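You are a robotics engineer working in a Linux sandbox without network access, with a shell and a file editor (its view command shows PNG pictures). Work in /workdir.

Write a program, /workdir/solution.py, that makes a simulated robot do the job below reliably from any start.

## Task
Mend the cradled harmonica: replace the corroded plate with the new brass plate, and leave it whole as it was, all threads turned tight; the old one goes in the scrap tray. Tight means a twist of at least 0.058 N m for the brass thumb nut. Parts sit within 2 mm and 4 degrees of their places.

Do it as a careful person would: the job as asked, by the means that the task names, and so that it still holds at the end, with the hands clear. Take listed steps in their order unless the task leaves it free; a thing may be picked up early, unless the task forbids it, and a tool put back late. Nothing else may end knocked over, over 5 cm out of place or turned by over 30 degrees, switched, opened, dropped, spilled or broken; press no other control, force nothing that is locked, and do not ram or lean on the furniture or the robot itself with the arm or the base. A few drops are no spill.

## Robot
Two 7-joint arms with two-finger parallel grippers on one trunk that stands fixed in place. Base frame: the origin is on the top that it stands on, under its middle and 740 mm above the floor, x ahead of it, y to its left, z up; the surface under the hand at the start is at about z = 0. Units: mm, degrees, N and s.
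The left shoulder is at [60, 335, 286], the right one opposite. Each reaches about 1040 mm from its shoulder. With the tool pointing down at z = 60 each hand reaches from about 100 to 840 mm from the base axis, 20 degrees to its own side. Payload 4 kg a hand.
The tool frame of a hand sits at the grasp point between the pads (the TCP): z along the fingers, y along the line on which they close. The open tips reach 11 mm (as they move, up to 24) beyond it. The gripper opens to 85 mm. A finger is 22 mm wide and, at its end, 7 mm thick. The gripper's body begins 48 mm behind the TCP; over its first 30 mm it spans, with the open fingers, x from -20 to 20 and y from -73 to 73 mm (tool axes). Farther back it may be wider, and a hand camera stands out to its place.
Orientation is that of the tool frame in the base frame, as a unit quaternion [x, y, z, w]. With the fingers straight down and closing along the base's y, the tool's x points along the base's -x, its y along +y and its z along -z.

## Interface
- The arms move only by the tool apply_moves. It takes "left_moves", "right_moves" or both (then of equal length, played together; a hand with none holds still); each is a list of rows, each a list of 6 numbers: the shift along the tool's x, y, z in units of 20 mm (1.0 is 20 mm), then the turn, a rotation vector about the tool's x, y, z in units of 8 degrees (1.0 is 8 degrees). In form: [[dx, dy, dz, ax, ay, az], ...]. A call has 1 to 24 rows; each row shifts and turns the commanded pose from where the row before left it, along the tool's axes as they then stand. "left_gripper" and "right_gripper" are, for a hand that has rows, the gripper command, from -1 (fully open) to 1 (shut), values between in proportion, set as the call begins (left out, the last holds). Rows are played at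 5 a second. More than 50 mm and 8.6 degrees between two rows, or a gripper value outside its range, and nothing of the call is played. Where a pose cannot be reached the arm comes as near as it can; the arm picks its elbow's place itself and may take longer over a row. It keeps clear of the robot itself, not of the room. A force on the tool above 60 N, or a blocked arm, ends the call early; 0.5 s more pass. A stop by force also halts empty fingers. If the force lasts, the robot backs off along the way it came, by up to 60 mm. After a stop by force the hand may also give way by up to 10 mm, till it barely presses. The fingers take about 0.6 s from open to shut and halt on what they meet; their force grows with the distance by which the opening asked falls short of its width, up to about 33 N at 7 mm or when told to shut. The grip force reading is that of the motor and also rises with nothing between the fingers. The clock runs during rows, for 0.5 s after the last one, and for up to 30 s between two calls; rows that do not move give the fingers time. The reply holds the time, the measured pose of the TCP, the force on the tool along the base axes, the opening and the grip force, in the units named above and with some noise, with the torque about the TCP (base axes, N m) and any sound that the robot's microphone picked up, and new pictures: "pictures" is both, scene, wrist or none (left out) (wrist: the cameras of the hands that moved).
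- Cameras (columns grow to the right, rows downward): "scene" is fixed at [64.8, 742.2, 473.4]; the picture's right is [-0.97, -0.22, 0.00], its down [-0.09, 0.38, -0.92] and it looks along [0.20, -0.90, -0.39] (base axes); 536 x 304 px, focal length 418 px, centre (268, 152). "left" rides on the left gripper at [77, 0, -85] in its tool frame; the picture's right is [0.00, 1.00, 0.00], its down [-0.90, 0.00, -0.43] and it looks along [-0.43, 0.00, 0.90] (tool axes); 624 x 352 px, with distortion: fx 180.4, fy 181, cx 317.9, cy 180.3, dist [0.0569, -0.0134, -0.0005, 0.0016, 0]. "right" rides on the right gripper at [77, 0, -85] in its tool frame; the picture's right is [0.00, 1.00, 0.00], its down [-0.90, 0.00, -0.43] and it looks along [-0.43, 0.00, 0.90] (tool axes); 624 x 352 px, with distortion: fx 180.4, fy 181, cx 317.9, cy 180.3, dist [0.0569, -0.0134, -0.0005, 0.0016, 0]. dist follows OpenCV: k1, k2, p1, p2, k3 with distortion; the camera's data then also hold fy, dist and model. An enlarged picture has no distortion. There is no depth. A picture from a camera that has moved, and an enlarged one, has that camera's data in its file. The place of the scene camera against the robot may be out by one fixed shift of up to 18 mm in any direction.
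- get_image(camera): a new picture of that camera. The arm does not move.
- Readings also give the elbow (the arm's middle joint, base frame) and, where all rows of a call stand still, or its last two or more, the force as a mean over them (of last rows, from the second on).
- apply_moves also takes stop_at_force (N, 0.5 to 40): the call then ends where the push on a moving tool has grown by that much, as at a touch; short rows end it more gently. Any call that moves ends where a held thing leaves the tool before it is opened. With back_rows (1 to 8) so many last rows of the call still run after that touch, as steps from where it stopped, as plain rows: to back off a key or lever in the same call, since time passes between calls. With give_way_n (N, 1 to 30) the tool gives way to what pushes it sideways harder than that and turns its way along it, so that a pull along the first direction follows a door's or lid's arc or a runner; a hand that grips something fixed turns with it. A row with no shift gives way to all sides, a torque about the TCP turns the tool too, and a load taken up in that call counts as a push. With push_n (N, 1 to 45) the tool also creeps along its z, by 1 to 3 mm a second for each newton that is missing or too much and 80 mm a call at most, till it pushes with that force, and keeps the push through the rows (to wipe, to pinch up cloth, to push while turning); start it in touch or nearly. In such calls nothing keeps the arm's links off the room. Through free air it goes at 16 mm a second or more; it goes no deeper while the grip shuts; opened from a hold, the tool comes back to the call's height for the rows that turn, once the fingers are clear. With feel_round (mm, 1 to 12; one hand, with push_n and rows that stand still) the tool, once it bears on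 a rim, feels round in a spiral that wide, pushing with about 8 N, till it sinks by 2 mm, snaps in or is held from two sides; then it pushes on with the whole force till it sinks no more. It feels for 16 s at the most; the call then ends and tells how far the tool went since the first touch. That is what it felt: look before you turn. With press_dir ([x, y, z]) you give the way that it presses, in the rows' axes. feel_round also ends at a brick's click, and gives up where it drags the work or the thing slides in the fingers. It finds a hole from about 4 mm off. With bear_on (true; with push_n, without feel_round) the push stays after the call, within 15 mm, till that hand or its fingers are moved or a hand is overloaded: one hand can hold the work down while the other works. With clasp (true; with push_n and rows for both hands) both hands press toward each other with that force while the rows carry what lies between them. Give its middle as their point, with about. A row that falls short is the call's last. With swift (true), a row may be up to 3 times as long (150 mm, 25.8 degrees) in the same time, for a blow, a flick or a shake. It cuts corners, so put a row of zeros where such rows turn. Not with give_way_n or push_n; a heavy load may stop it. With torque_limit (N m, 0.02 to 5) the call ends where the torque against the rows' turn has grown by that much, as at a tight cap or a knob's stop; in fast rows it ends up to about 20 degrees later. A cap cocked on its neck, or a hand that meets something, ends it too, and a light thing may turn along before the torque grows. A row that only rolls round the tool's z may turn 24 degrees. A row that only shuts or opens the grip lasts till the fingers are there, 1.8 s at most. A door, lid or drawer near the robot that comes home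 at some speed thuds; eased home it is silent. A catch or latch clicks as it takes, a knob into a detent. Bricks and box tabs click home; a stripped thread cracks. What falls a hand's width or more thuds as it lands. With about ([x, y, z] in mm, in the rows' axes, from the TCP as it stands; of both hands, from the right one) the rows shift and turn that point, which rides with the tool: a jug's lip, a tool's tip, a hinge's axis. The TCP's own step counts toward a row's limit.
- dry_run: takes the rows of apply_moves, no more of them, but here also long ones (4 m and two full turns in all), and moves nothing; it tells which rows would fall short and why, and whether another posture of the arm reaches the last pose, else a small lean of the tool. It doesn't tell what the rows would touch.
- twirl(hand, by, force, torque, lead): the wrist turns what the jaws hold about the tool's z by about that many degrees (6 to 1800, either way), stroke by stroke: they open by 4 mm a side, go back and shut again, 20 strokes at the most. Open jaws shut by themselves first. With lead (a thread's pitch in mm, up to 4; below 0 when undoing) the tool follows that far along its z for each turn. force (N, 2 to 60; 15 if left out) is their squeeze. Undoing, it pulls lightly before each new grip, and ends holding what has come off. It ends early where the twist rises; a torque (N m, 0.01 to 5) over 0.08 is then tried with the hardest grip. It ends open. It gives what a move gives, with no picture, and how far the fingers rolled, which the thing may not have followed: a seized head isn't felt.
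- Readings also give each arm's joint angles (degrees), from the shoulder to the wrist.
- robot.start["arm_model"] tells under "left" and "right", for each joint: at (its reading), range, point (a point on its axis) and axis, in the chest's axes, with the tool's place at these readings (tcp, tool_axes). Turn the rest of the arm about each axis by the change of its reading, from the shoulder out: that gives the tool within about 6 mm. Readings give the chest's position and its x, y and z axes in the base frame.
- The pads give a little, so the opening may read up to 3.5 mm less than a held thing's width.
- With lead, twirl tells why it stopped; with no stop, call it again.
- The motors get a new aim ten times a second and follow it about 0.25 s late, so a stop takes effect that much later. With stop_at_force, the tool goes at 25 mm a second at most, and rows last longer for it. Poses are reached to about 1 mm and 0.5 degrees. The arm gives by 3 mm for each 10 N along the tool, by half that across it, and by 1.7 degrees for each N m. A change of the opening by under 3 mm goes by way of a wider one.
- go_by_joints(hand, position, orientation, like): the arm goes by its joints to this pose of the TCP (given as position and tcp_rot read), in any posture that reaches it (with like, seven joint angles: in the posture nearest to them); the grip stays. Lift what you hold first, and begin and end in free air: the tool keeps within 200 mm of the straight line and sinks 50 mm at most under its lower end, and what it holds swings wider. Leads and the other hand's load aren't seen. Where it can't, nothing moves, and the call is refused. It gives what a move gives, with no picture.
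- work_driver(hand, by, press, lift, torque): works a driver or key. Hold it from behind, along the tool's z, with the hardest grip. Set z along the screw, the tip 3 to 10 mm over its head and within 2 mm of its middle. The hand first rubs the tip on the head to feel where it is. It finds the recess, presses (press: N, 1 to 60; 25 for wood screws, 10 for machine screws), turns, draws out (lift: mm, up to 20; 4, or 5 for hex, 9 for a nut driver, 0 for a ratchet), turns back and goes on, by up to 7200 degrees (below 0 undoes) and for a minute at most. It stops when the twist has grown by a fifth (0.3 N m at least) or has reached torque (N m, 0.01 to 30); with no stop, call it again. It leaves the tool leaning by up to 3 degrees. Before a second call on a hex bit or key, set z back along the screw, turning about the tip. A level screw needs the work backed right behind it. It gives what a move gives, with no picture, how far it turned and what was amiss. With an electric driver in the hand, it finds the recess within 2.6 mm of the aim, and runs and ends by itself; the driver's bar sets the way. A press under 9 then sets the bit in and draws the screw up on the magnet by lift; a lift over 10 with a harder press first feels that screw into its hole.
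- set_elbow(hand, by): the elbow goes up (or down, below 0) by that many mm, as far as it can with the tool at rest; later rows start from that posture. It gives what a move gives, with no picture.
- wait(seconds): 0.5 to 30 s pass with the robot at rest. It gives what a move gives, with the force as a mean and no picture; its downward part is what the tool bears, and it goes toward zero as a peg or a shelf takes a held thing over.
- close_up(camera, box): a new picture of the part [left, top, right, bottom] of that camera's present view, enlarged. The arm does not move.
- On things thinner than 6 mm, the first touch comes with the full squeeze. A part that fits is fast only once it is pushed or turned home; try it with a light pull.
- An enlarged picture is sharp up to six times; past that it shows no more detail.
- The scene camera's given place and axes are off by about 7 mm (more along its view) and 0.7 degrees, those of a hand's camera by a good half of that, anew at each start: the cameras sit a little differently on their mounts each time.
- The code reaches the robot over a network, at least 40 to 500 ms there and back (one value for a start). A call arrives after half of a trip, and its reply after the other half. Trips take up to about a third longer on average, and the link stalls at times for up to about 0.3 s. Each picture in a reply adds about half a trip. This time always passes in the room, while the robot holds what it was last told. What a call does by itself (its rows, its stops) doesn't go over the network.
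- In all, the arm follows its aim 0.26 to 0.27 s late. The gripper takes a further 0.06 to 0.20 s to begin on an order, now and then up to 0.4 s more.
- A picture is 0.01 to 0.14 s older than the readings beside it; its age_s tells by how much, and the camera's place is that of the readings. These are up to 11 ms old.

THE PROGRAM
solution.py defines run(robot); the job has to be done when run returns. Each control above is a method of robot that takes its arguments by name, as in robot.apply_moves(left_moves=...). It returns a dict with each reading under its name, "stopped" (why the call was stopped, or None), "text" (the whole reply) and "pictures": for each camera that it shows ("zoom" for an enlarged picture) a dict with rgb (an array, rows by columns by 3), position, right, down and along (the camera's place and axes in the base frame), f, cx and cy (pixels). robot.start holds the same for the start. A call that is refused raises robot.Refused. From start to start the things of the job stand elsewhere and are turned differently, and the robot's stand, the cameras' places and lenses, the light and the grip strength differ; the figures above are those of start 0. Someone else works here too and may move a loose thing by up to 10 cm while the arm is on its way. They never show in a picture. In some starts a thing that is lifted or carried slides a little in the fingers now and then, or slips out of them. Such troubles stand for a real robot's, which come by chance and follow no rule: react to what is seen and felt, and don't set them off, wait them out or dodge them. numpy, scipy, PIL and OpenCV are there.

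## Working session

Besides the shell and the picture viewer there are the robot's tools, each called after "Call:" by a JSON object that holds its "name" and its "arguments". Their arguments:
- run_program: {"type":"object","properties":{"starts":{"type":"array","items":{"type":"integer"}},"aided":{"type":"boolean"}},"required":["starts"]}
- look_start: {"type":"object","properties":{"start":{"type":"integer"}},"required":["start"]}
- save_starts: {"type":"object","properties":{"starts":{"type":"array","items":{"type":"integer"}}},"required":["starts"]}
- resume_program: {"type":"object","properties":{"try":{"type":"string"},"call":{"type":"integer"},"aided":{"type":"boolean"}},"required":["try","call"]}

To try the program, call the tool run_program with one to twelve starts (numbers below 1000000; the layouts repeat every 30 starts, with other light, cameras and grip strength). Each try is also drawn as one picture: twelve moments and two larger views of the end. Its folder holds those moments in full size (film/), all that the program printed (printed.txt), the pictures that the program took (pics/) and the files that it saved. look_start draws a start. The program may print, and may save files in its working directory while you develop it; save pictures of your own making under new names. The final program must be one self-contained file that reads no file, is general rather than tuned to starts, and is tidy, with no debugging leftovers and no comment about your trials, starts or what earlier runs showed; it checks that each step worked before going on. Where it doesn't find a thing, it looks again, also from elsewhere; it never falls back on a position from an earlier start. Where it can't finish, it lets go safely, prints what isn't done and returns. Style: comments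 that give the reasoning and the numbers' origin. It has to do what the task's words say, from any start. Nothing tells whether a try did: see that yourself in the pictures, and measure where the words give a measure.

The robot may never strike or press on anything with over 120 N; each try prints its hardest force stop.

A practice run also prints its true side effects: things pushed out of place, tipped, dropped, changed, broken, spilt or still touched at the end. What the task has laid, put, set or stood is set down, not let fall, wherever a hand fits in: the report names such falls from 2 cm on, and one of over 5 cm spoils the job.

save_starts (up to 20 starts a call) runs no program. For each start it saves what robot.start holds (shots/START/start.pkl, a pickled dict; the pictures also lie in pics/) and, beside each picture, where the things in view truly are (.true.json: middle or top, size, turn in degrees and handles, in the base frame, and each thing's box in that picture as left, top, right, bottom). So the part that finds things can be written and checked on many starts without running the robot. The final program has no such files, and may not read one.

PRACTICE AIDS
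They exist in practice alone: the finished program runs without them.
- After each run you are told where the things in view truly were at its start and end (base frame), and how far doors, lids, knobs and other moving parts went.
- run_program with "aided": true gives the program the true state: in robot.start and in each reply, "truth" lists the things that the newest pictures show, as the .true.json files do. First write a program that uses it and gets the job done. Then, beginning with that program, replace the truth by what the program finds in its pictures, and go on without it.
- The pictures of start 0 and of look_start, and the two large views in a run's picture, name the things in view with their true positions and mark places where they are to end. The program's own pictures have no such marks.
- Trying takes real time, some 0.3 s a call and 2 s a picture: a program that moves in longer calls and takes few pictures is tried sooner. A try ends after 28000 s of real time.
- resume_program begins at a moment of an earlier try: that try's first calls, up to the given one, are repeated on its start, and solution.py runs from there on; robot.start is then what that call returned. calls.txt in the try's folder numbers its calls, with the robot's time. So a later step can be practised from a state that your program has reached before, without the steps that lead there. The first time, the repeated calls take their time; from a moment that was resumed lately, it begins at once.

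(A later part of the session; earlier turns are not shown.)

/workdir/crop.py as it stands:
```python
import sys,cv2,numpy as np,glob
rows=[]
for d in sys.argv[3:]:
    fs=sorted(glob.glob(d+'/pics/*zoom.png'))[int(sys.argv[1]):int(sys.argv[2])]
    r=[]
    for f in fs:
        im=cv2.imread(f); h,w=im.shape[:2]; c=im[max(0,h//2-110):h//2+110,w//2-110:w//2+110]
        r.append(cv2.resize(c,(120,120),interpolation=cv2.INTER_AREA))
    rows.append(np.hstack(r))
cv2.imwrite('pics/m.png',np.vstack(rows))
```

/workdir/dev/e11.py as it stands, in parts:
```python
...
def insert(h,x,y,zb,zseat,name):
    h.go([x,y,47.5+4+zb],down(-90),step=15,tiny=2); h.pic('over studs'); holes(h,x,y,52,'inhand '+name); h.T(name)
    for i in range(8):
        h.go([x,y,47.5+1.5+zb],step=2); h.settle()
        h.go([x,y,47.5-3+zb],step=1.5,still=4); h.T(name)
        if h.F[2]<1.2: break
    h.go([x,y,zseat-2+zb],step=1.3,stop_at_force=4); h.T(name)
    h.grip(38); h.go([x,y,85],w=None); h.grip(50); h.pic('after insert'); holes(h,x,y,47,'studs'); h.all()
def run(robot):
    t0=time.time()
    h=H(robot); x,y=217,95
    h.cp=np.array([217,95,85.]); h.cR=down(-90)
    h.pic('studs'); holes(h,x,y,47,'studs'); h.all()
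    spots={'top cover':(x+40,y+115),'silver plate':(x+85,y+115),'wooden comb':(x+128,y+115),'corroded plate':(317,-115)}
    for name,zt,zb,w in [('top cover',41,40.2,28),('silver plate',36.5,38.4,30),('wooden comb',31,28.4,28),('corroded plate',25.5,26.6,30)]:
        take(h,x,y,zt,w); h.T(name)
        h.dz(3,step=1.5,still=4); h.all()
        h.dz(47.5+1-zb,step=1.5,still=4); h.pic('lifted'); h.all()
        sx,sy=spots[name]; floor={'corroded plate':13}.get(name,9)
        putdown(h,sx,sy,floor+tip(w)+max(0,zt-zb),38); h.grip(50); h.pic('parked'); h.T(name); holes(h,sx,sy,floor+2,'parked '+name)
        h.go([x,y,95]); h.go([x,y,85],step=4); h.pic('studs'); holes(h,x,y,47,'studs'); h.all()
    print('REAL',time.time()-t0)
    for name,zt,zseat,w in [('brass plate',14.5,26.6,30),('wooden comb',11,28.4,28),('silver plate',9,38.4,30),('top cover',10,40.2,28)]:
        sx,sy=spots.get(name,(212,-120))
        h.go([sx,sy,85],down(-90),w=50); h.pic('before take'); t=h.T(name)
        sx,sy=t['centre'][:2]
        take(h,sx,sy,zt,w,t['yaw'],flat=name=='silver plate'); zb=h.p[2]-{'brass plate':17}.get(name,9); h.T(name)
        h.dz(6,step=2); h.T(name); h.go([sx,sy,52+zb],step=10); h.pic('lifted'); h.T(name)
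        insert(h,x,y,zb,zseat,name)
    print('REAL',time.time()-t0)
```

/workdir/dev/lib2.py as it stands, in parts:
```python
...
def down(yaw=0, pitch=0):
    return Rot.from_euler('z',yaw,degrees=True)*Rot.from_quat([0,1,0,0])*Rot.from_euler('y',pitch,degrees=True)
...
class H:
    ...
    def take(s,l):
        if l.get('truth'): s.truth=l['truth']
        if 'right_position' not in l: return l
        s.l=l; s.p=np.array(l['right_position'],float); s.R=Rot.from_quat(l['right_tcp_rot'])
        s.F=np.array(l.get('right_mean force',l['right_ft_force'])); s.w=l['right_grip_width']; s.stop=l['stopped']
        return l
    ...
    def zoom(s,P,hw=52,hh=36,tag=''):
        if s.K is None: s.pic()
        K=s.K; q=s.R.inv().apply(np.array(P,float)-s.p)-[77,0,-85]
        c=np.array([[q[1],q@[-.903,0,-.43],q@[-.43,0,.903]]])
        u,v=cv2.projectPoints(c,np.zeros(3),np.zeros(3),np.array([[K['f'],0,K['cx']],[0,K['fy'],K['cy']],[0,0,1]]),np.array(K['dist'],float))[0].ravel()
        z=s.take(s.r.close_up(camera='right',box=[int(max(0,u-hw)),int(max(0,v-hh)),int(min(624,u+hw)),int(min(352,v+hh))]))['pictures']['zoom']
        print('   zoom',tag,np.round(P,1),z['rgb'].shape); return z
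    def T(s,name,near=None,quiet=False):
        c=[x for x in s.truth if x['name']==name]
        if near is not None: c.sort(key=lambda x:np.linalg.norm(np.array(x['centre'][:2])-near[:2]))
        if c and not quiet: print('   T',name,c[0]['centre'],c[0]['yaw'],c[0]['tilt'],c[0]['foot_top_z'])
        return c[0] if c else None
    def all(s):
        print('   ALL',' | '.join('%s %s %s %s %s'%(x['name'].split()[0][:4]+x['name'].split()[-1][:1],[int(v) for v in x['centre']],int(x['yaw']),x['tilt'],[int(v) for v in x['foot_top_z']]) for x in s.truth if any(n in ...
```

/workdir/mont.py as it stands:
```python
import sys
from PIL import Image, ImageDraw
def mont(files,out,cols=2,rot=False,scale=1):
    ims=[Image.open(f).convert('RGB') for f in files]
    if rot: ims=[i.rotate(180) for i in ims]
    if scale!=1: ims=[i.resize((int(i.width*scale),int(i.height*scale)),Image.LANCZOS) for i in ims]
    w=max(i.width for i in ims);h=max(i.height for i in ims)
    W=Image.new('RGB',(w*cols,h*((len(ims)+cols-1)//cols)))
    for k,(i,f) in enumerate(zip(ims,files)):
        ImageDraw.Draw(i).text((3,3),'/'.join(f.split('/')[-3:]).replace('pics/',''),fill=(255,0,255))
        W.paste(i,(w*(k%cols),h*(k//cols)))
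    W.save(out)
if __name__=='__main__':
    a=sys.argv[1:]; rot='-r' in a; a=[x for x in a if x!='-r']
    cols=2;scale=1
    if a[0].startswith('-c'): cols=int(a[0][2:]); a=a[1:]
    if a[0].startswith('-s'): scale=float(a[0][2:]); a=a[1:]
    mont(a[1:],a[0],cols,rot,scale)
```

View /workdir/pics/m.png

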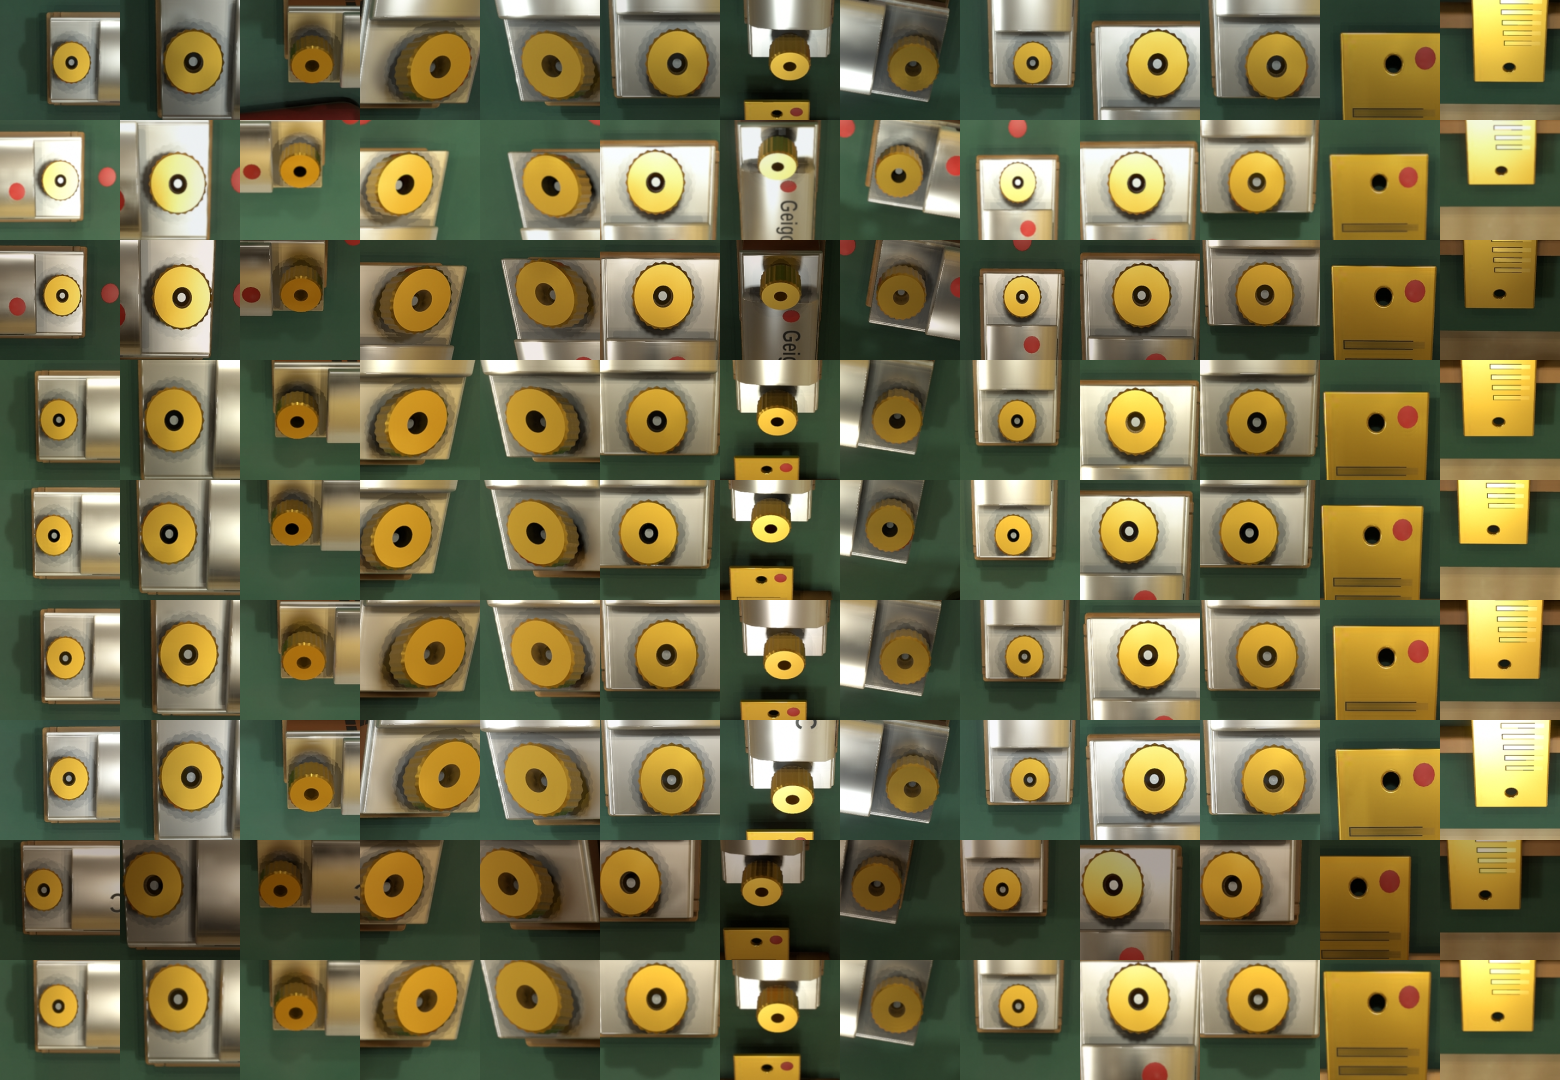

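```bash
cd /workdir && cat > dev/vis.py <<'E'
import cv2
import numpy as np
from scipy.optimize import least_squares
from scipy.spatial.transform import Rotation as Rot


class View:
    """One picture, with the camera's place corrected by the mount's error."""

    def __init__(self, picture, mount):
        self.picture = picture
        self.rgb = picture["rgb"]
        self.lens = np.array([picture["f"], picture.get("fy", picture["f"])])
        self.centre = np.array([picture["cx"], picture["cy"]])
        self.dist = picture.get("dist", np.zeros(5))
        self.remount(mount)

    def remount(self, mount):
        axes = np.array([self.picture[k] for k in ("right", "down", "along")], float).T
        self.eye = np.array(self.picture["position"], float) + axes @ mount[:3]
        self.axes = axes @ Rot.from_rotvec(np.radians(mount[3:])).as_matrix()

    def pixels(self, points):
        q = (np.asarray(points, float) - self.eye) @ self.axes
        depth = np.maximum(q[..., 2], 1e-3)
        x, y = np.clip(q[..., 0] / depth, -2, 2), np.clip(q[..., 1] / depth, -1.2, 1.2)
        k1, k2, p1, p2, k3 = self.dist
        r = x * x + y * y
        gain = 1 + r * (k1 + r * (k2 + r * k3))
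        u = x * gain + 2 * p1 * x * y + p2 * (r + 2 * x * x)
        v = y * gain + 2 * p2 * x * y + p1 * (r + 2 * y * y)
        return np.stack([u, v], -1) * self.lens + self.centre

    def sample(self, points):
        uv = (self.pixels(points) - PIX).astype(np.float32)
        return cv2.remap(self.rgb.astype(np.float32), uv[..., 0], uv[..., 1], cv2.INTER_CUBIC, borderMode=cv2.BORDER_REPLICATE)

PIX=0.0

def level_grid(centre, half, res):
    n = int(round(half / res))
    steps = np.arange(-n, n + 1) * res
    x, y = np.meshgrid(steps, steps)
    return np.asarray(centre, float) + np.stack([x, y, 0 * x], -1)


def edge_field(image, blur, faint):
    """Edge directions as doubled angles, so that light on dark and dark on light count alike."""
    level = cv2.GaussianBlur(np.log(np.maximum(image, 0) + 20), (0, 0), blur)
    gx, gy = (cv2.Sobel(level, cv2.CV_32F, dx, 1 - dx, scale=1 / 8) for dx in (1, 0))
    power = (gx * gx + gy * gy).sum(-1) + faint ** 2
    return (gx * gx - gy * gy).sum(-1) / power, (2 * gx * gy).sum(-1) / power


def edge_match(field, points, normals):
    """For each pixel, how well (-1 to 1) the edges round it follow the outline."""
    half = np.ceil(np.abs(points).max(0)).astype(int) + 1
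    score = 0
    for part, wave in zip(field, (np.cos, np.sin)):
        kernel = np.zeros((2 * half[1] + 1, 2 * half[0] + 1), np.float32)
        at = np.round(points + half).astype(int)
        np.add.at(kernel, (at[:, 1], at[:, 0]), wave(2 * normals) / len(points))
        score = score + cv2.filter2D(part, -1, kernel, borderType=cv2.BORDER_CONSTANT)
    return score

TURN = np.arange(72) * np.pi / 36
SPOKES = np.stack([np.cos(TURN), np.sin(TURN), 0 * TURN], -1)


def fit_ring(view, centre, radius, band=0.45):
    """Lays a circle through the steepest place on each of 72 spokes."""
    steps = np.arange(-band - 0.2, band + 0.21, 0.04)
    for _ in range(2):
        level = np.sqrt(np.maximum(view.sample(centre + SPOKES[:, None] * (radius + steps)[None, :, None]), 0) + 5)
        slope = np.linalg.norm(cv2.Sobel(cv2.GaussianBlur(level, (0, 0), 2, sigmaY=0.6), -1, 1, 0), axis=-1)[:, 5:-5]
        found, weight = steps[5:-5][slope.argmax(1)], slope.max(1)
        weight = np.minimum(weight / (np.median(weight) + 1e-6), 1)
        rows = np.c_[SPOKES[:, :2], np.ones(72)]
        fit = np.zeros(3)
        for width in (0.4, 0.25, 0.15, 0.1):
            w = weight / (1 + ((found - rows @ fit) / width) ** 2)
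            fit = np.linalg.lstsq(rows * w[:, None], found * w, rcond=None)[0]
        centre = centre + [fit[0], fit[1], 0]
    return centre, radius + fit[2], np.mean(np.abs(found - rows @ fit) < 0.15)


def find_ring(view, guess, radii, reach, res=0.15):
    grid = level_grid(guess, reach + max(radii) + 1, res)
    field = edge_field(view.sample(grid), 0.2 / res, 0.12 * res)
    score = np.mean([edge_match(field, SPOKES[:, :2] * r / res, TURN) for r in radii], 0)
    score[np.linalg.norm(grid - guess, axis=-1) > reach] = -1
    best = np.unravel_index(score.argmax(), score.shape)
    centre, radius, share = fit_ring(view, grid[best], radii[0])
    return centre, float(score[best]), radius, share
E
cat > dev/load.py <<'E'
import json,cv2,glob,numpy as np
def load(f):
    d=json.load(open(f[:-4]+'.json')); d['rgb']=cv2.imread(f)[...,::-1].copy(); return d
def zooms(d): return sorted(glob.glob(d+'/pics/*zoom.png'))
def wides(d): return sorted(glob.glob(d+'/pics/*right.png'))
E
cat > dev/t1.py <<'E'
import sys; sys.path.insert(0,'dev')
from vis import *; from load import *
np.set_printoptions(precision=2,suppress=True,linewidth=170)
def calib(obs,N,prior=(4,4,5,.5,.5,.5)):
    def res(x):
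        r=[]
        for v,uv in obs:
            v.remount(x[:6]); r+=list((v.pixels(np.r_[x[6:8],52.2])-uv)/v.lens*np.linalg.norm(v.eye-N)/.1)
        return np.r_[r,x[:6]/prior]
    s=least_squares(res,np.r_[np.zeros(6),N[:2]]); return s
for n in (1,2,5,8,14,16,17,27,29,33,41,52):
    d=f'runs/019_start{n}'; T=json.load(open(d+'/log.json')); N=np.array(T['N']); Z=zooms(d); obs=[];sc=[]
    for f in Z[2:11]:
        v=View(load(f),np.zeros(6)); c,s,r,sh=find_ring(v,N,(2.3,6.6),10); obs.append((v,v.pixels(c))); sc.append((round(s,2),round(r,2),round(sh,2)))
    if n in(1,2,29): print(sc)
    s=calib(obs,N); print(n,s.x[:6],'N err',s.x[6:8]-N[:2],'rms',np.sqrt(np.mean(s.fun[:-6]**2))*.1,'max',np.abs(s.fun[:-6]).max()*.1,'min sc',min(x[0] for x in sc))
    nuts=sorted(T['nuts'],key=lambda c:-c[1]); b=[x for x in T['all'] if x['name']=='brass plate'][0]['centre']; o=[]
    for f,P,rr in zip(Z[11:15],[[*nuts[0][:2],52.2],[*nuts[1][:2],52.2],[b[0],b[1]+73,18.8],[b[0],b[1]-73,18.8]],[(2.3,6.6)]*2+[(2.8,)]*2):
        c,sco,r,sh=find_ring(View(load(f),s.x[:6]),np.array(P,float),rr,5); o.append('%s s%.2f r%.2f %.2f'%((c-P)[:2],sco,r,sh))
    print('     ',' | '.join(o))
E
python3 dev/t1.py
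```

```text
[(0.97, np.float64(2.2), np.float64(1.0)), (0.98, np.float64(2.25), np.float64(1.0)), (0.92, np.float64(2.25), np.float64(1.0)), (0.93, np.float64(2.29), np.float64(1.0)), (0.94, np.float64(2.28), np.float64(1.0)), (0.97, np.float64(2.26), np.float64(1.0)), (0.99, np.float64(2.18), np.float64(1.0)), (0.88, np.float64(2.26), np.float64(1.0)), (0.97, np.float64(2.2), np.float64(1.0))]
1 [-3.15 -1.63  0.63 -0.02 -0.03 -0.14] N err [-0.41 -0.7 ] rms 0.09421796310343457 max 0.20100628839307674 min sc 0.88
      [-0.59 -0.71] s0.96 r2.24 1.00 | [-0.48 -0.53] s0.96 r2.25 1.00 | [-0.49 -0.73] s0.95 r2.51 0.75 | [-0.2  -0.57] s0.89 r2.70 0.72
[(0.88, np.float64(2.0), np.float64(1.0)), (0.9, np.float64(2.05), np.float64(1.0)), (0.9, np.float64(1.93), np.float64(1.0)), (0.88, np.float64(2.05), np.float64(1.0)), (0.91, np.float64(2.04), np.float64(1.0)), (0.91, np.float64(2.06), np.float64(1.0)), (0.84, np.float64(1.91), np.float64(1.0)), (0.91, np.float64(2.01), np.float64(0.85)), (0.89, np.float64(2.0), np.float64(1.0))]
2 [ 1.45  2.24 -7.28  0.01 -0.19  0.09] N err [0.47 0.63] rms 0.1066339948100486 max 0.23536117960909855 min sc 0.84
      [0.41 0.48] s0.95 r2.18 1.00 | [0.55 0.68] s0.95 r2.21 1.00 | [0.26 0.56] s0.92 r2.49 0.75 | [0.54 0.82] s0.94 r2.56 0.75
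5 [-0.13  0.39 -2.   -0.32  0.04 -0.42] N err [0.64 0.23] rms 0.10030986408507606 max 0.1826321271597945 min sc 0.87
      [0.98 0.43] s0.96 r2.27 1.00 | [0.61 0.21] s0.96 r2.28 1.00 | [0.45 0.3 ] s0.97 r2.54 0.81 | [0.26 0.81] s0.87 r2.61 0.64
8 [ 1.26  0.42 -0.55  0.22 -0.01 -0.08] N err [0.03 0.71] rms 0.08773170538086397 max 0.15798421797087148 min sc 0.88
      [-0.04  0.64] s0.94 r2.25 0.99 | [-0.19  0.51] s0.95 r2.24 1.00 | [-0.16  0.7 ] s0.94 r2.51 0.71 | [0.31 1.07] s0.89 r2.70 0.72
14 [ 3.66  4.21 -4.5   0.32 -0.21 -0.27] N err [ 0.26 -0.88] rms 0.12196136907244892 max 0.3082941358114977 min sc 0.87
      [ 0.39 -0.82] s0.96 r2.25 1.00 | [ 0.63 -0.72] s0.95 r2.22 1.00 | [ 0.08 -0.89] s0.94 r2.53 0.67 | [-0.01 -0.49] s0.94 r2.75 0.76
16 [-2.06  8.9   0.2   2.13 -0.39 -1.5 ] N err [-1.76 -0.49] rms 2.0562555075879625 max 4.433676396928318 min sc 0.26
      [-1.34 -0.6 ] s0.91 r2.17 1.00 | [-1.32 -0.43] s0.94 r2.18 1.00 | [-1.63  0.42] s0.92 r2.50 0.72 | [0.58 0.18] s0.17 r2.83 0.46
17 [-1.33  0.4   1.67  0.13  0.08 -0.25] N err [-0.26  0.84] rms 0.10238604388243525 max 0.23827531013334263 min sc 0.85
      [-0.55  0.92] s0.96 r2.25 1.00 | [-0.51  0.86] s0.95 r2.27 1.00 | [-0.66  0.86] s0.93 r2.52 0.78 | [-0.04  0.7 ] s0.92 r2.75 0.69
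27 [-2.03 -3.32  5.82 -0.24 -0.32  0.2 ] N err [ 0.7  -0.48] rms 0.13398075988932842 max 0.2866928407872893 min sc 0.81
      [ 0.72 -0.5 ] s0.96 r2.26 1.00 | [ 0.66 -0.62] s0.95 r2.28 1.00 | [ 0.57 -0.98] s0.93 r2.49 0.85 | [ 0.83 -0.82] s0.94 r2.75 0.72
[(0.94, np.float64(2.2), np.float64(1.0)), (0.94, np.float64(2.23), np.float64(1.0)), (0.91, np.float64(2.22), np.float64(1.0)), (0.91, np.float64(2.24), np.float64(1.0)), (0.92, np.float64(2.25), np.float64(1.0)), (0.94, np.float64(2.22), np.float64(1.0)), (0.99, np.float64(2.16), np.float64(1.0)), (0.88, np.float64(2.23), np.float64(1.0)), (0.95, np.float64(2.2), np.float64(1.0))]
29 [ 6.07  3.07  0.22 -0.04  0.27 -0.09] N err [0.72 0.56] rms 0.1079929573329169 max 0.2314429580297387 min sc 0.88
      [0.78 0.42] s0.95 r2.25 1.00 | [0.72 0.51] s0.95 r2.25 1.00 | [0.62 0.13] s0.96 r2.51 0.71 | [0.85 0.59] s0.89 r2.61 0.71
33 [-3.08 -1.3  -9.38  0.36  0.15 -0.21] N err [0.82 0.2 ] rms 0.08973328448189469 max 0.17762182632413123 min sc 0.86
      [0.46 0.13] s0.97 r2.27 1.00 | [0.74 0.11] s0.97 r2.28 1.00 | [0.68 0.01] s0.95 r2.51 0.76 | [0.82 0.46] s0.86 r2.78 0.74
41 [ 0.88  3.31  3.54  0.15  0.15 -0.15] N err [ 0.01 -0.45] rms 0.15316417286630027 max 0.2862991214438592 min sc 0.86
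      [-0.01 -0.4 ] s0.95 r2.21 1.00 | [-0.06 -0.57] s0.96 r2.20 1.00 | [-0.2  -0.62] s0.95 r2.48 0.83 | [ 0.08 -0.22] s0.91 r2.56 0.71
52 [ 0.   -1.2  -2.92 -0.28  0.27 -0.13] N err [-0.72  0.37] rms 0.10799352892681434 max 0.22849767904845303 min sc 0.89
      [-0.88  0.37] s0.96 r2.25 1.00 | [-0.66  0.34] s0.96 r2.25 1.00 | [-0.62  0.29] s0.96 r2.51 0.72 | [-0.61  0.68] s0.87 r2.59 0.65
```

```bash
cd /workdir && cat > dev/t2.py <<'E'
import sys; sys.path.insert(0,'dev')
from vis import *; from load import *
np.set_printoptions(precision=2,suppress=True,linewidth=190)
for n in (1,2,5,8,14,16,17,27,29,33,41,52):
    d=f'runs/019_start{n}'; T=json.load(open(d+'/log.json')); v=View(load(wides(d)[1]),np.zeros(6))
    c=np.mean(T['nuts'],0); b=[x for x in T['all'] if x['name']=='brass plate'][0]['centre']; t=[x for x in T['all'] if x['name']=='scrap tray'][0]['centre']
    o=[]
    for name,P,hx,hy in (('board',[c[0]+100,c[1]+80,9],25,50),('harm',[c[0],c[1],46],9,60),('brass',b,9,70),('tray',t,20,70),('wood',[c[0]-90,c[1]+120,0],25,60)):
        x,y=np.meshgrid(np.linspace(-hx,hx,15),np.linspace(-hy,hy,40)); s=v.sample(np.array(P)+np.stack([x,y,0*x],-1)).reshape(-1,3)+8
        gr=np.log(s[:,1]/s[:,0]); bg=np.log(s[:,2]/s[:,1])
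        o.append('%s V%3d g/r %s b/g %s'%(name,np.median(s.max(1)),np.percentile(gr,[5,95]),np.percentile(bg,[5,95])))
    print(n,' | '.join(o))
E
python3 dev/t2.py; grep -n "zoom" -B1 runs/019_start16/out.txt | cut -c1-200 | head -24
```

```text
1 board V 98 g/r [0.32 0.41] b/g [-0.24 -0.21] | harm V255 g/r [-0.03  0.01] b/g [-0.11  0.  ] | brass V189 g/r [-0.24 -0.02] b/g [-1.01 -0.59] | tray V140 g/r [-1.   -0.82] b/g [-0.25 -0.11] | wood V186 g/r [-0.12 -0.08] b/g [-0.33 -0.27]
2 board V132 g/r [0.29 0.37] b/g [-0.3  -0.27] | harm V260 g/r [-0.11  0.  ] b/g [-0.29  0.  ] | brass V226 g/r [-0.26 -0.16] b/g [-1.12 -0.92] | tray V175 g/r [-0.94 -0.71] b/g [-0.22 -0.14] | wood V246 g/r [-0.14 -0.11] b/g [-0.35 -0.29]
5 board V 85 g/r [0.25 0.34] b/g [-0.31 -0.27] | harm V147 g/r [-0.19 -0.03] b/g [-0.39 -0.03] | brass V120 g/r [-0.33 -0.26] b/g [-1.19 -0.88] | tray V135 g/r [-1.16 -1.01] b/g [-0.3  -0.18] | wood V173 g/r [-0.18 -0.14] b/g [-0.38 -0.32]
8 board V108 g/r [0.28 0.36] b/g [-0.35 -0.31] | harm V235 g/r [-0.11 -0.  ] b/g [-0.28 -0.02] | brass V163 g/r [-0.34 -0.26] b/g [-1.24 -1.05] | tray V162 g/r [-1.04 -0.93] b/g [-0.32 -0.24] | wood V214 g/r [-0.19 -0.13] b/g [-0.48 -0.36]
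14 board V108 g/r [0.27 0.36] b/g [-0.33 -0.29] | harm V206 g/r [-0.19  0.  ] b/g [-0.3 -0. ] | brass V203 g/r [-0.28 -0.  ] b/g [-1.12 -0.7 ] | tray V163 g/r [-1.06 -0.82] b/g [-0.27 -0.17] | wood V147 g/r [-0.26 -0.17] b/g [-0.56 -0.41]
16 board V100 g/r [0.27 0.36] b/g [-0.3  -0.27] | harm V210 g/r [-0.13  0.  ] b/g [-0.36  0.  ] | brass V160 g/r [-0.29 -0.21] b/g [-1.08 -0.8 ] | tray V169 g/r [-0.97 -0.69] b/g [-0.21 -0.12] | wood V165 g/r [-0.26 -0.13] b/g [-0.54 -0.33]
17 board V121 g/r [0.26 0.35] b/g [-0.32 -0.28] | harm V232 g/r [-0.14  0.  ] b/g [-0.31  0.  ] | brass V194 g/r [-0.32 -0.09] b/g [-1.17 -0.85] | tray V182 g/r [-1.06 -0.91] b/g [-0.28 -0.18] | wood V190 g/r [-0.27 -0.14] b/g [-0.54 -0.33]
27 board V103 g/r [0.3  0.39] b/g [-0.24 -0.21] | harm V249 g/r [-0.04  0.  ] b/g [-0.12  0.01] | brass V237 g/r [-0.24  0.  ] b/g [-1.03 -0.04] | tray V150 g/r [-0.97 -0.78] b/g [-0.2 -0.1] | wood V194 g/r [-0.13 -0.09] b/g [-0.31 -0.25]
29 board V 75 g/r [0.21 0.3 ] b/g [-0.36 -0.32] | harm V173 g/r [-0.17 -0.05] b/g [-0.32 -0.04] | brass V118 g/r [-0.41 -0.29] b/g [-1.32 -1.  ] | tray V117 g/r [-1.23 -1.08] b/g [-0.38 -0.24] | wood V162 g/r [-0.22 -0.18] b/g [-0.41 -0.35]
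33 board V 89 g/r [0.28 0.36] b/g [-0.31 -0.28] | harm V224 g/r [-0.09  0.01] b/g [-0.25  0.  ] | brass V177 g/r [-0.27 -0.02] b/g [nan nan] | tray V121 g/r [-1.01 -0.82] b/g [-0.34 -0.2 ] | wood V180 g/r [-0.16 -0.12] b/g [-0.4  -0.34]
41 board V108 g/r [0.26 0.35] b/g [-0.32 -0.29] | harm V262 g/r [-0.12  0.  ] b/g [-0.31  0.  ] | brass V225 g/r [-0.28  0.  ] b/g [-1.07 -0.36] | tray V157 g/r [-0.98 -0.75] b/g [-0.3  -0.19] | wood V223 g/r [-0.17 -0.12] b/g [-0.4  -0.35]
52 board V 91 g/r [0.28 0.37] b/g [-0.3  -0.27] | harm V239 g/r [-0.07  0.01] b/g [-0.18  0.  ] | brass V154 g/r [-0.28 -0.15] b/g [-1.11 -0.83] | tray V127 g/r [-1.04 -0.84] b/g [-0.31 -0.18] | wood V180 g/r [-0.15 -0.11] b/g [-0.38 -0.32]
6-go [290.   72.  162.2] t12.9 p [290.1  72.4 160.5] e [ 0.1  0.4 -1.7] dR [-0.1  0.   0.1] F [-0.3 -0.4 -0.4] T [-0.01, 0.02, -0.04] w 85.3 g 0.1 
7:   zoom  [217.   72.   52.2] (350, 624, 3)
8-go [290.   72.   92.2] t15.0 p [290.1  70.5  93.2] e [ 0.1 -1.5  1. ] dR [0.  0.  0.1] F [-0.1 -0.6 -0.1] T [-0.01, 0.0, 0.01] w 85.3 g 0.0 
9:   zoom  [217.   72.   52.2] (350, 624, 3)
10-go [207.   72.   97.2] t17.2 p [207.3  73.1  96.8] e [ 0.3  1.1 -0.4] dR [0.  0.  0.1] F [-0.3 -0.5  0.3] T [0.03, -0.02, -0.03] w 85.3 g 0.0 
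11:   zoom  [217.   72.   52.2] (350, 624, 3)
12-go [162.   -8.   92.2] t21.1 p [161.4  -8.3  92.2] e [-0.6 -0.3  0. ] dR [ 0.2  0.1 -0.2] F [ 0.3 -0.2 -0.3] T [0.01, -0.01, -0.01] w 85.3 g 0.0 
13:   zoom  [217.   72.   52.2] (350, 624, 3)
14-go [272.   -8.   92.2] t23.5 p [272.   -8.2  92.8] e [ 0.  -0.2  0.6] dR [ 0.1  0.1 -0.2] F [0.2 0.1 0.7] T [0.04, 0.01, 0.02] w 85.3 g 0.1 
15:   zoom  [217.   72.   52.2] (350, 624, 3)
16-go [217.   -1.   87.2] t25.5 p [217.    0.1  85.1] e [-0.   1.1 -2.1] dR [ 0.2  0.  -0.1] F [-0.2 -0.2  0.4] T [0.0, 0.04, 0.01] w 85.3 g 0.0 
17:   zoom  [217.   72.   52.2] (350, 624, 3)
18-go [217.  132.   87.2] t28.2 p [216.6 131.6  88.4] e [-0.4 -0.4  1.2] dR [ 0.1  0.1 -0.1] F [ 0.  -0.4  0.1] T [0.04, 0.01, 0.01] w 85.3 g 0.0 
19:   zoom  [217.   72.   52.2] (350, 624, 3)
20-go [187.5  66.8  92.2] t31.6 p [189.1  68.2  92.3] e [1.64 1.41 0.1 ] dR [ 0.  -0.1 -0.1] F [ 0.2  0.1 -0.8] T [0.0, 0.02, 0.0] w 85.3 g 0.0 
21:   zoom  [217.   72.   52.2] (350, 624, 3)
22-go [217.   -1.  162.2] t35.1 p [216.2  -1.4 161.8] e [-0.8 -0.4 -0.4] dR [-0.   0.2  0.1] F [ 0.  -0.9 -1. ] T [-0.01, -0.02, 0.0] w 85.3 g 0.0 
23:   zoom  [217.   72.   52.2] (350, 624, 3)
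--
26-go [217. 145.  90.]    t39.5 p [216.2 144.3  91.6] e [-0.8 -0.7  1.6] dR [-0.   0.2 -0.2] F [ 0.5  0.4 -0.5] T [-0.05, -0.03, 0.02] w 85.3 g 0.0 
27:   zoom  [217. 218.  52.] (350, 624, 3)
28-go [217.  -1.  90.]    t42.2 p [216.   -1.   90.8] e [-1.   0.   0.8] dR [ 0.1  0.2 -0.2] F [ 0.4 -0.1 -0.6] T [-0.03, -0.02, 0.02] w 85.3 g 0.1 
29:   zoom  [217.  72.  52.] (350, 624, 3)
--/workdir/dev/t2.py:10: RuntimeWarning: invalid value encountered in log
  gr=np.log(s[:,1]/s[:,0]); bg=np.log(s[:,2]/s[:,1])
```

```bash
cd /workdir && python3 crop.py 2 15 runs/019_start16 && cp pics/m.png pics/a.png && python3 mont.py -c3 -s0.8 pics/m.png $(ls runs/019_start16/pics/*zoom.png | sed -n '3,11p'); python3 - <<'E'
import sys; sys.path.insert(0,'dev')
from vis import *; from load import *
d='runs/019_start16'; T=json.load(open(d+'/log.json')); N=np.array(T['N'])
for f in zooms(d)[2:11]:
    print(find_ring(View(load(f),np.zeros(6)),N,(2.3,6.6),10))
E
```

```text
(array([213.59060471,  76.5739993 ,  52.2       ]), 0.9369421601295471, np.float64(2.1267363191234776), np.float64(1.0))
(array([213.9460313 ,  76.06755986,  52.2       ]), 0.9295268058776855, np.float64(2.121290360419292), np.float64(1.0))
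(array([208.98874892,  76.10093084,  52.2       ]), 0.8732501268386841, np.float64(2.094225714720757), np.float64(1.0))
(array([216.92259135,  74.32767761,  52.2       ]), 0.8803805708885193, np.float64(2.1381189925208264), np.float64(1.0))
(array([223.27667225,  74.11271059,  52.2       ]), 0.9257652759552002, np.float64(2.128441858703201), np.float64(1.0))
(array([219.9030864 ,  74.59532853,  52.2       ]), 0.9247264266014099, np.float64(2.122591388607937), np.float64(1.0))
(array([213.99235284,  67.8438195 ,  52.2       ]), 0.26377618312835693, np.float64(2.5697883133360038), np.float64(0.5833333333333334))
(array([221.87855339,  69.61573507,  52.2       ]), 0.924626350402832, np.float64(2.1188105858466972), np.float64(1.0))
(array([220.45138078,  75.05948858,  52.2       ]), 0.9341050386428833, np.float64(2.1271727175303763), np.float64(1.0))
```

```bash
cd /workdir && cat > dev/a_vision.py <<'E'
"""Mends the cradled harmonica with the right hand and its camera.

Lengths are in mm and angles in degrees, in the base frame. A heading is the
direction in the table's plane in which the tool's x, and so the camera's side
of the hand, points; for a long part it is the direction of its red dot.
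"""
from collections import namedtuple

import cv2
import numpy as np
from scipy.optimize import least_squares
from scipy.spatial.transform import Rotation as Rot

BOARD = 9.0
RAIL = 17.0
LENGTH = 162.0
HALF_SPAN = 73.0
HOLE = 2.55
STUD_TIP = 47.5
NUT_SEAT, NUT_FREE, NUT_HEIGHT = 41.2, 45.4, 11.0
NUT_RINGS = (2.25, 6.6)
STUD_RINGS = (1.0, 2.0)
CARRY = 52.5

Part = namedtuple("Part", "name width seat face top tips colour")
COVER = Part("top cover", 28, 40.2, 1.0, 5.8, 0.6, "metal")
SILVER = Part("silver plate", 30, 38.4, 1.8, 1.8, -1.2, "metal")
COMB = Part("comb", 28, 28.4, 10.0, 10.0, 2.5, "brown")
OLD = Part("corroded plate", 30, 26.6, 1.8, 1.8, -1.0, "olive")
BRASS = Part("brass plate", 30, 26.6, 1.8, 1.8, -2.0, "brass")

Place = namedtuple("Place", "centre heading")


class Trouble(Exception):
    """A step can't be done."""


class Slipped(Exception):
    """The hand no longer holds what it took."""


def along(heading):
    return np.array([np.cos(np.radians(heading)), np.sin(np.radians(heading)), 0.0])


def heading_of(vector):
    """Between -90 and 270: the wrist's range is centred on 90."""
    return (np.degrees(np.arctan2(vector[1], vector[0])) + 90) % 360 - 90


def at_height(point, z):
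    return np.array([point[0], point[1], z], float)


def apart(a, b):
    return float(np.hypot(a[0] - b[0], a[1] - b[1]))


# ---------------------------------------------------------------- seeing

class View:
    """One picture, with the camera's place corrected by the error of its mount."""

    def __init__(self, picture, mount):
        self.picture = picture
        self.rgb = np.asarray(picture["rgb"], np.float32)
        self.lens = np.array([picture["f"], picture.get("fy", picture["f"])])
        self.centre = np.array([picture["cx"], picture["cy"]])
        self.dist = picture.get("dist", np.zeros(5))
        self.remount(mount)

    def remount(self, mount):
        axes = np.array([self.picture[k] for k in ("right", "down", "along")], float).T
        self.eye = np.array(self.picture["position"], float) + axes @ mount[:3]
        self.axes = axes @ Rot.from_rotvec(np.radians(mount[3:])).as_matrix()

    def slopes(self, points):
        q = (np.asarray(points, float) - self.eye) @ self.axes
        depth = np.maximum(q[..., 2], 1e-3)
        return np.clip(q[..., 0] / depth, -2, 2), np.clip(q[..., 1] / depth, -1.2, 1.2)

    def pixels(self, points):
        x, y = self.slopes(points)
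        k1, k2, p1, p2, k3 = self.dist
        r = x * x + y * y
        gain = 1 + r * (k1 + r * (k2 + r * k3))
        u = x * gain + 2 * p1 * x * y + p2 * (r + 2 * x * x)
        v = y * gain + 2 * p2 * x * y + p1 * (r + 2 * y * y)
        return np.stack([u, v], -1) * self.lens + self.centre

    def sample(self, points):
        uv = self.pixels(points).astype(np.float32)
        image = cv2.remap(self.rgb, uv[..., 0], uv[..., 1], cv2.INTER_CUBIC, borderMode=cv2.BORDER_REPLICATE)
        return np.maximum(image, 0)

    def shows(self, points):
        """Whether the points are in the picture and clear of the wedge that the fingers fill."""
        uv = self.pixels(points)
        x, y = self.slopes(points)
        fingers = (y > 0.12) & (np.abs(x) < 0.45 + 1.3 * (y - 0.12))
        return (uv > 0).all(-1) & (uv < np.array(self.rgb.shape[1::-1]) - 1).all(-1) & ~fingers


def level_grid(centre, half, res):
    steps = np.arange(-int(half / res), int(half / res) + 1) * res
    x, y = np.meshgrid(steps, steps)
    return np.asarray(centre, float) + np.stack([x, y, 0 * x], -1)


def colours(image):
    """Sorts pixels by the ratios of their channels, which shade and exposure hardly change."""
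    r, g, b = np.moveaxis(np.log(image + 8), -1, 0)
    green, red = g - r > 0.1, g - r < -0.62
    brass = (b - g < -0.62) & ~red & ~green
    return {"green": green, "red": red, "brass": brass,
            "metal": ~green & (g - r > -0.25) & (b - g > -0.42),
            "brown": ~green & ~brass & (g - r > -0.75),
            "olive": ~red & (b - g < -0.4) & (g < np.log(130))}


def edge_field(image, blur, faint):
    """Edge directions as doubled angles, so that light on dark and dark on light count alike."""
    level = cv2.GaussianBlur(np.log(image + 20), (0, 0), blur)
    gx, gy = (cv2.Sobel(level, cv2.CV_32F, dx, 1 - dx, scale=1 / 8) for dx in (1, 0))
    power = (gx * gx + gy * gy).sum(-1) + faint ** 2
    return (gx * gx - gy * gy).sum(-1) / power, (2 * gx * gy).sum(-1) / power


def gather(image, points, weights):
    """For each pixel, the weighted mean of the image at these offsets from it."""
    half = np.ceil(np.abs(points).max(0)).astype(int) + 1
    kernel = np.zeros((2 * half[1] + 1, 2 * half[0] + 1), np.float32)
    at = np.round(points + half).astype(int)
    np.add.at(kernel, (at[:, 1], at[:, 0]), weights / len(points))
    return cv2.filter2D(image.astype(np.float32), -1, kernel, borderType=cv2.BORDER_CONSTANT)


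def edge_match(field, points, normals):
    """For each pixel, how well (-1 to 1) the edges round it follow an outline."""
    return gather(field[0], points, np.cos(2 * normals)) + gather(field[1], points, np.sin(2 * normals))


TURN = np.arange(72) * np.pi / 36
SPOKES = np.stack([np.cos(TURN), np.sin(TURN), 0 * TURN], -1)


def fit_ring(view, centre, radius):
    """The middle of the circle through the steepest place on each spoke, outliers weighted down."""
    steps = np.arange(-0.65, 0.66, 0.04)
    rows = np.c_[SPOKES[:, :2], np.ones(len(TURN))]
    for _ in range(2):
        level = np.sqrt(view.sample(centre + SPOKES[:, None] * (radius + steps)[None, :, None]) + 5)
        level = cv2.GaussianBlur(level, (0, 0), 2, sigmaY=0.6)
        slope = np.linalg.norm(cv2.Sobel(level, -1, 1, 0), axis=-1)[:, 5:-5]
        found = steps[5:-5][slope.argmax(1)]
        trust = np.minimum(slope.max(1) / (np.median(slope.max(1)) + 1e-6), 1)
        fit = np.zeros(3)
        for width in (0.4, 0.25, 0.15, 0.1):
            weight = trust / (1 + ((found - rows @ fit) / width) ** 2)
            fit = np.linalg.lstsq(rows * weight[:, None], found * weight, rcond=None)[0]
        centre = centre + [fit[0], fit[1], 0]
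    return centre


def find_ring(view, guess, radii, reach, least=0.6):
    """The middle of level, concentric circles near the guess, or None."""
    res = 0.15
    grid = level_grid(guess, reach + max(radii) + 1, res)
    field = edge_field(view.sample(grid), 0.2 / res, 0.12 * res)
    score = np.mean([edge_match(field, SPOKES[:, :2] * r / res, TURN) for r in radii], 0)
    score[np.linalg.norm(grid - guess, axis=-1) > reach] = -1
    best = np.unravel_index(score.argmax(), score.shape)
    log("ring", radii, "score %.2f" % score[best], "off", (fit_ring(view, grid[best], radii[0]) - guess)[:2])  #dbg
    return fit_ring(view, grid[best], radii[0]) if score[best] > least else None


def box_points(size, heading, step):
    """Points that fill a rectangle about the origin, and how far inside its edge each lies."""
    a, b = np.meshgrid(*[np.linspace(-s / 2, s / 2, int(s / step) + 1) for s in size])
    inset = np.minimum(size[0] / 2 - np.abs(a), size[1] / 2 - np.abs(b)).ravel()
    return np.outer(a, along(heading)[:2]) + np.outer(b, along(heading + 90)[:2]), inset


def outline(size, heading):
    """Points on a rectangle's sides, with their normals; the ends count as much as the flanks."""
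    t = np.linspace(-0.45, 0.45, 30)
    u, v = along(heading)[:2] * size[0], along(heading + 90)[:2] * size[1]
    points = [np.outer(t, u) + v / 2, np.outer(t, u) - v / 2, np.outer(t, v) + u / 2, np.outer(t, v) - u / 2]
    return np.vstack(points), np.radians(heading + np.repeat([90, 90, 0, 0], len(t)))


def find_boxes(view, near, reach, size, colour, count=1):
    """The best places, with their scores, for a level rectangle of this size and colour."""
    res = 1.5
    grid = level_grid(near, reach + size[0] / 2 + 12, res)
    image, seen = view.sample(grid), view.shows(grid)
    field = [part * seen for part in edge_field(image, 1.2, 0.03 * res)]
    match = np.where(seen, colours(image)[colour], 0.4)
    best, turn = np.full(seen.shape, -1.0), np.zeros(seen.shape)
    for heading in np.arange(0, 180, 2.5):
        points, inset = box_points(np.add(size, 16), heading, res)
        inside, outside = inset > 10, inset < 5
        contrast = inside / inside.mean() - outside / outside.mean()
        edge, normals = outline(size, heading)
        score = 0.6 * gather(match, points / res, contrast) + 0.4 * edge_match(field, edge / res, normals)
        turn[score > best] = heading
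        best = np.maximum(best, score)
    best[np.linalg.norm(grid - near, axis=-1) > reach] = -1
    found = []
    for _ in range(count):
        at = np.unravel_index(best.argmax(), best.shape)
        found.append((Place(grid[at], turn[at]), best[at]))
        best[np.linalg.norm(grid - grid[at], axis=-1) < 25] = -1
    return found
E
cat > dev/t3.py <<'E'
import sys,time; sys.path.insert(0,'dev')
from load import *
exec(open('dev/a_vision.py').read())
def log(*a): pass
np.set_printoptions(precision=1,suppress=True,linewidth=190)
for n in (1,2,5,8,14,16,17,27,29,33,41,52):
    d=f'runs/019_start{n}'; T=json.load(open(d+'/log.json')); v=View(load(wides(d)[1]),np.zeros(6))
    c=np.mean(T['nuts'],0); b=[x for x in T['all'] if x['name']=='brass plate'][0]; t=[x for x in T['all'] if x['name']=='scrap tray'][0]
    o=[];t0=time.time()
    for size,col,z,tr,yaw in (((166,32),'metal',42,c,90),((162,30),'brass',19,b['centre'],90),((200,70),'red',25,t['centre'],t['yaw']%180)):
        f=find_boxes(v,np.array([260,30,z]),330,size,col,2)
        o.append('%s %s %.1f s%.2f/%.2f'%(col,(f[0][0].centre-tr)[:2],f[0][0].heading-yaw,f[0][1],f[1][1]))
    print(n,' | '.join(o),'%.1fs'%(time.time()-t0))
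E
python3 dev/t3.py
```

```text
1 metal [-0.5  2.5] 0.0 s0.87/0.58 | brass [0.  1.5] 0.0 s0.90/0.59 | red [0.  1.5] -0.5 s0.95/0.60 30.7s
2 metal [-2.5  0. ] 0.0 s0.80/0.51 | brass [-0.5  3.5] 0.0 s0.92/0.54 | red [ 4. 10.] 1.0 s0.87/0.58 29.6s
5 metal [-5.5 -1. ] 0.0 s0.76/0.53 | brass [-3.5  2.5] 0.0 s0.92/0.56 | red [-5.  2.] 0.0 s0.88/0.62 31.9s
8 metal [-1. -1.] 0.0 s0.71/0.48 | brass [ 1. -2.] 0.0 s0.94/0.60 | red [-9.5 -2.5] 0.0 s0.76/0.44 33.9s
14 metal [ -0.5 -15. ] 0.0 s0.83/0.62 | brass [-1.5 -4. ] 0.0 s0.93/0.60 | red [ 1.5 -4. ] 1.5 s0.78/0.48 33.0s
16 metal [-6.5 -4. ] 0.0 s0.83/0.63 | brass [-4.5  7. ] 0.0 s0.96/0.62 | red [-1.  -0.5] 1.0 s0.83/0.50 32.8s
17 metal [-2.5  1.5] 0.0 s0.71/0.54 | brass [-0.5  0.5] 0.0 s0.94/0.62 | red [-1.5  0. ] 0.0 s0.89/0.52 32.1s
27 metal [-0.5  4. ] 0.0 s0.84/0.61 | brass [1.5 1.5] 0.0 s0.69/0.57 | red [2.  1.5] 0.0 s0.94/0.62 31.0s
29 metal [-4.  -6.5] 0.0 s0.76/0.44 | brass [-3.5 -6. ] 0.0 s0.90/0.55 | red [-5.5 -5.5] -0.5 s0.91/0.62 29.3s
33 metal [7. 1.] 0.0 s0.85/0.56 | brass [7.5 6. ] 0.0 s0.89/0.59 | red [3. 4.] 0.0 s0.95/0.63 31.2s
41 metal [-5. -2.] 0.0 s0.88/0.57 | brass [-4.5 -3. ] 0.0 s0.78/0.60 | red [-4.5 -5. ] 0.0 s0.95/0.63 35.1s
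52 metal [-0.5 -2. ] 0.0 s0.89/0.57 | brass [-1.5  0. ] 0.0 s0.95/0.58 | red [-3.  -0.5] 0.0 s0.96/0.63 31.8s
```

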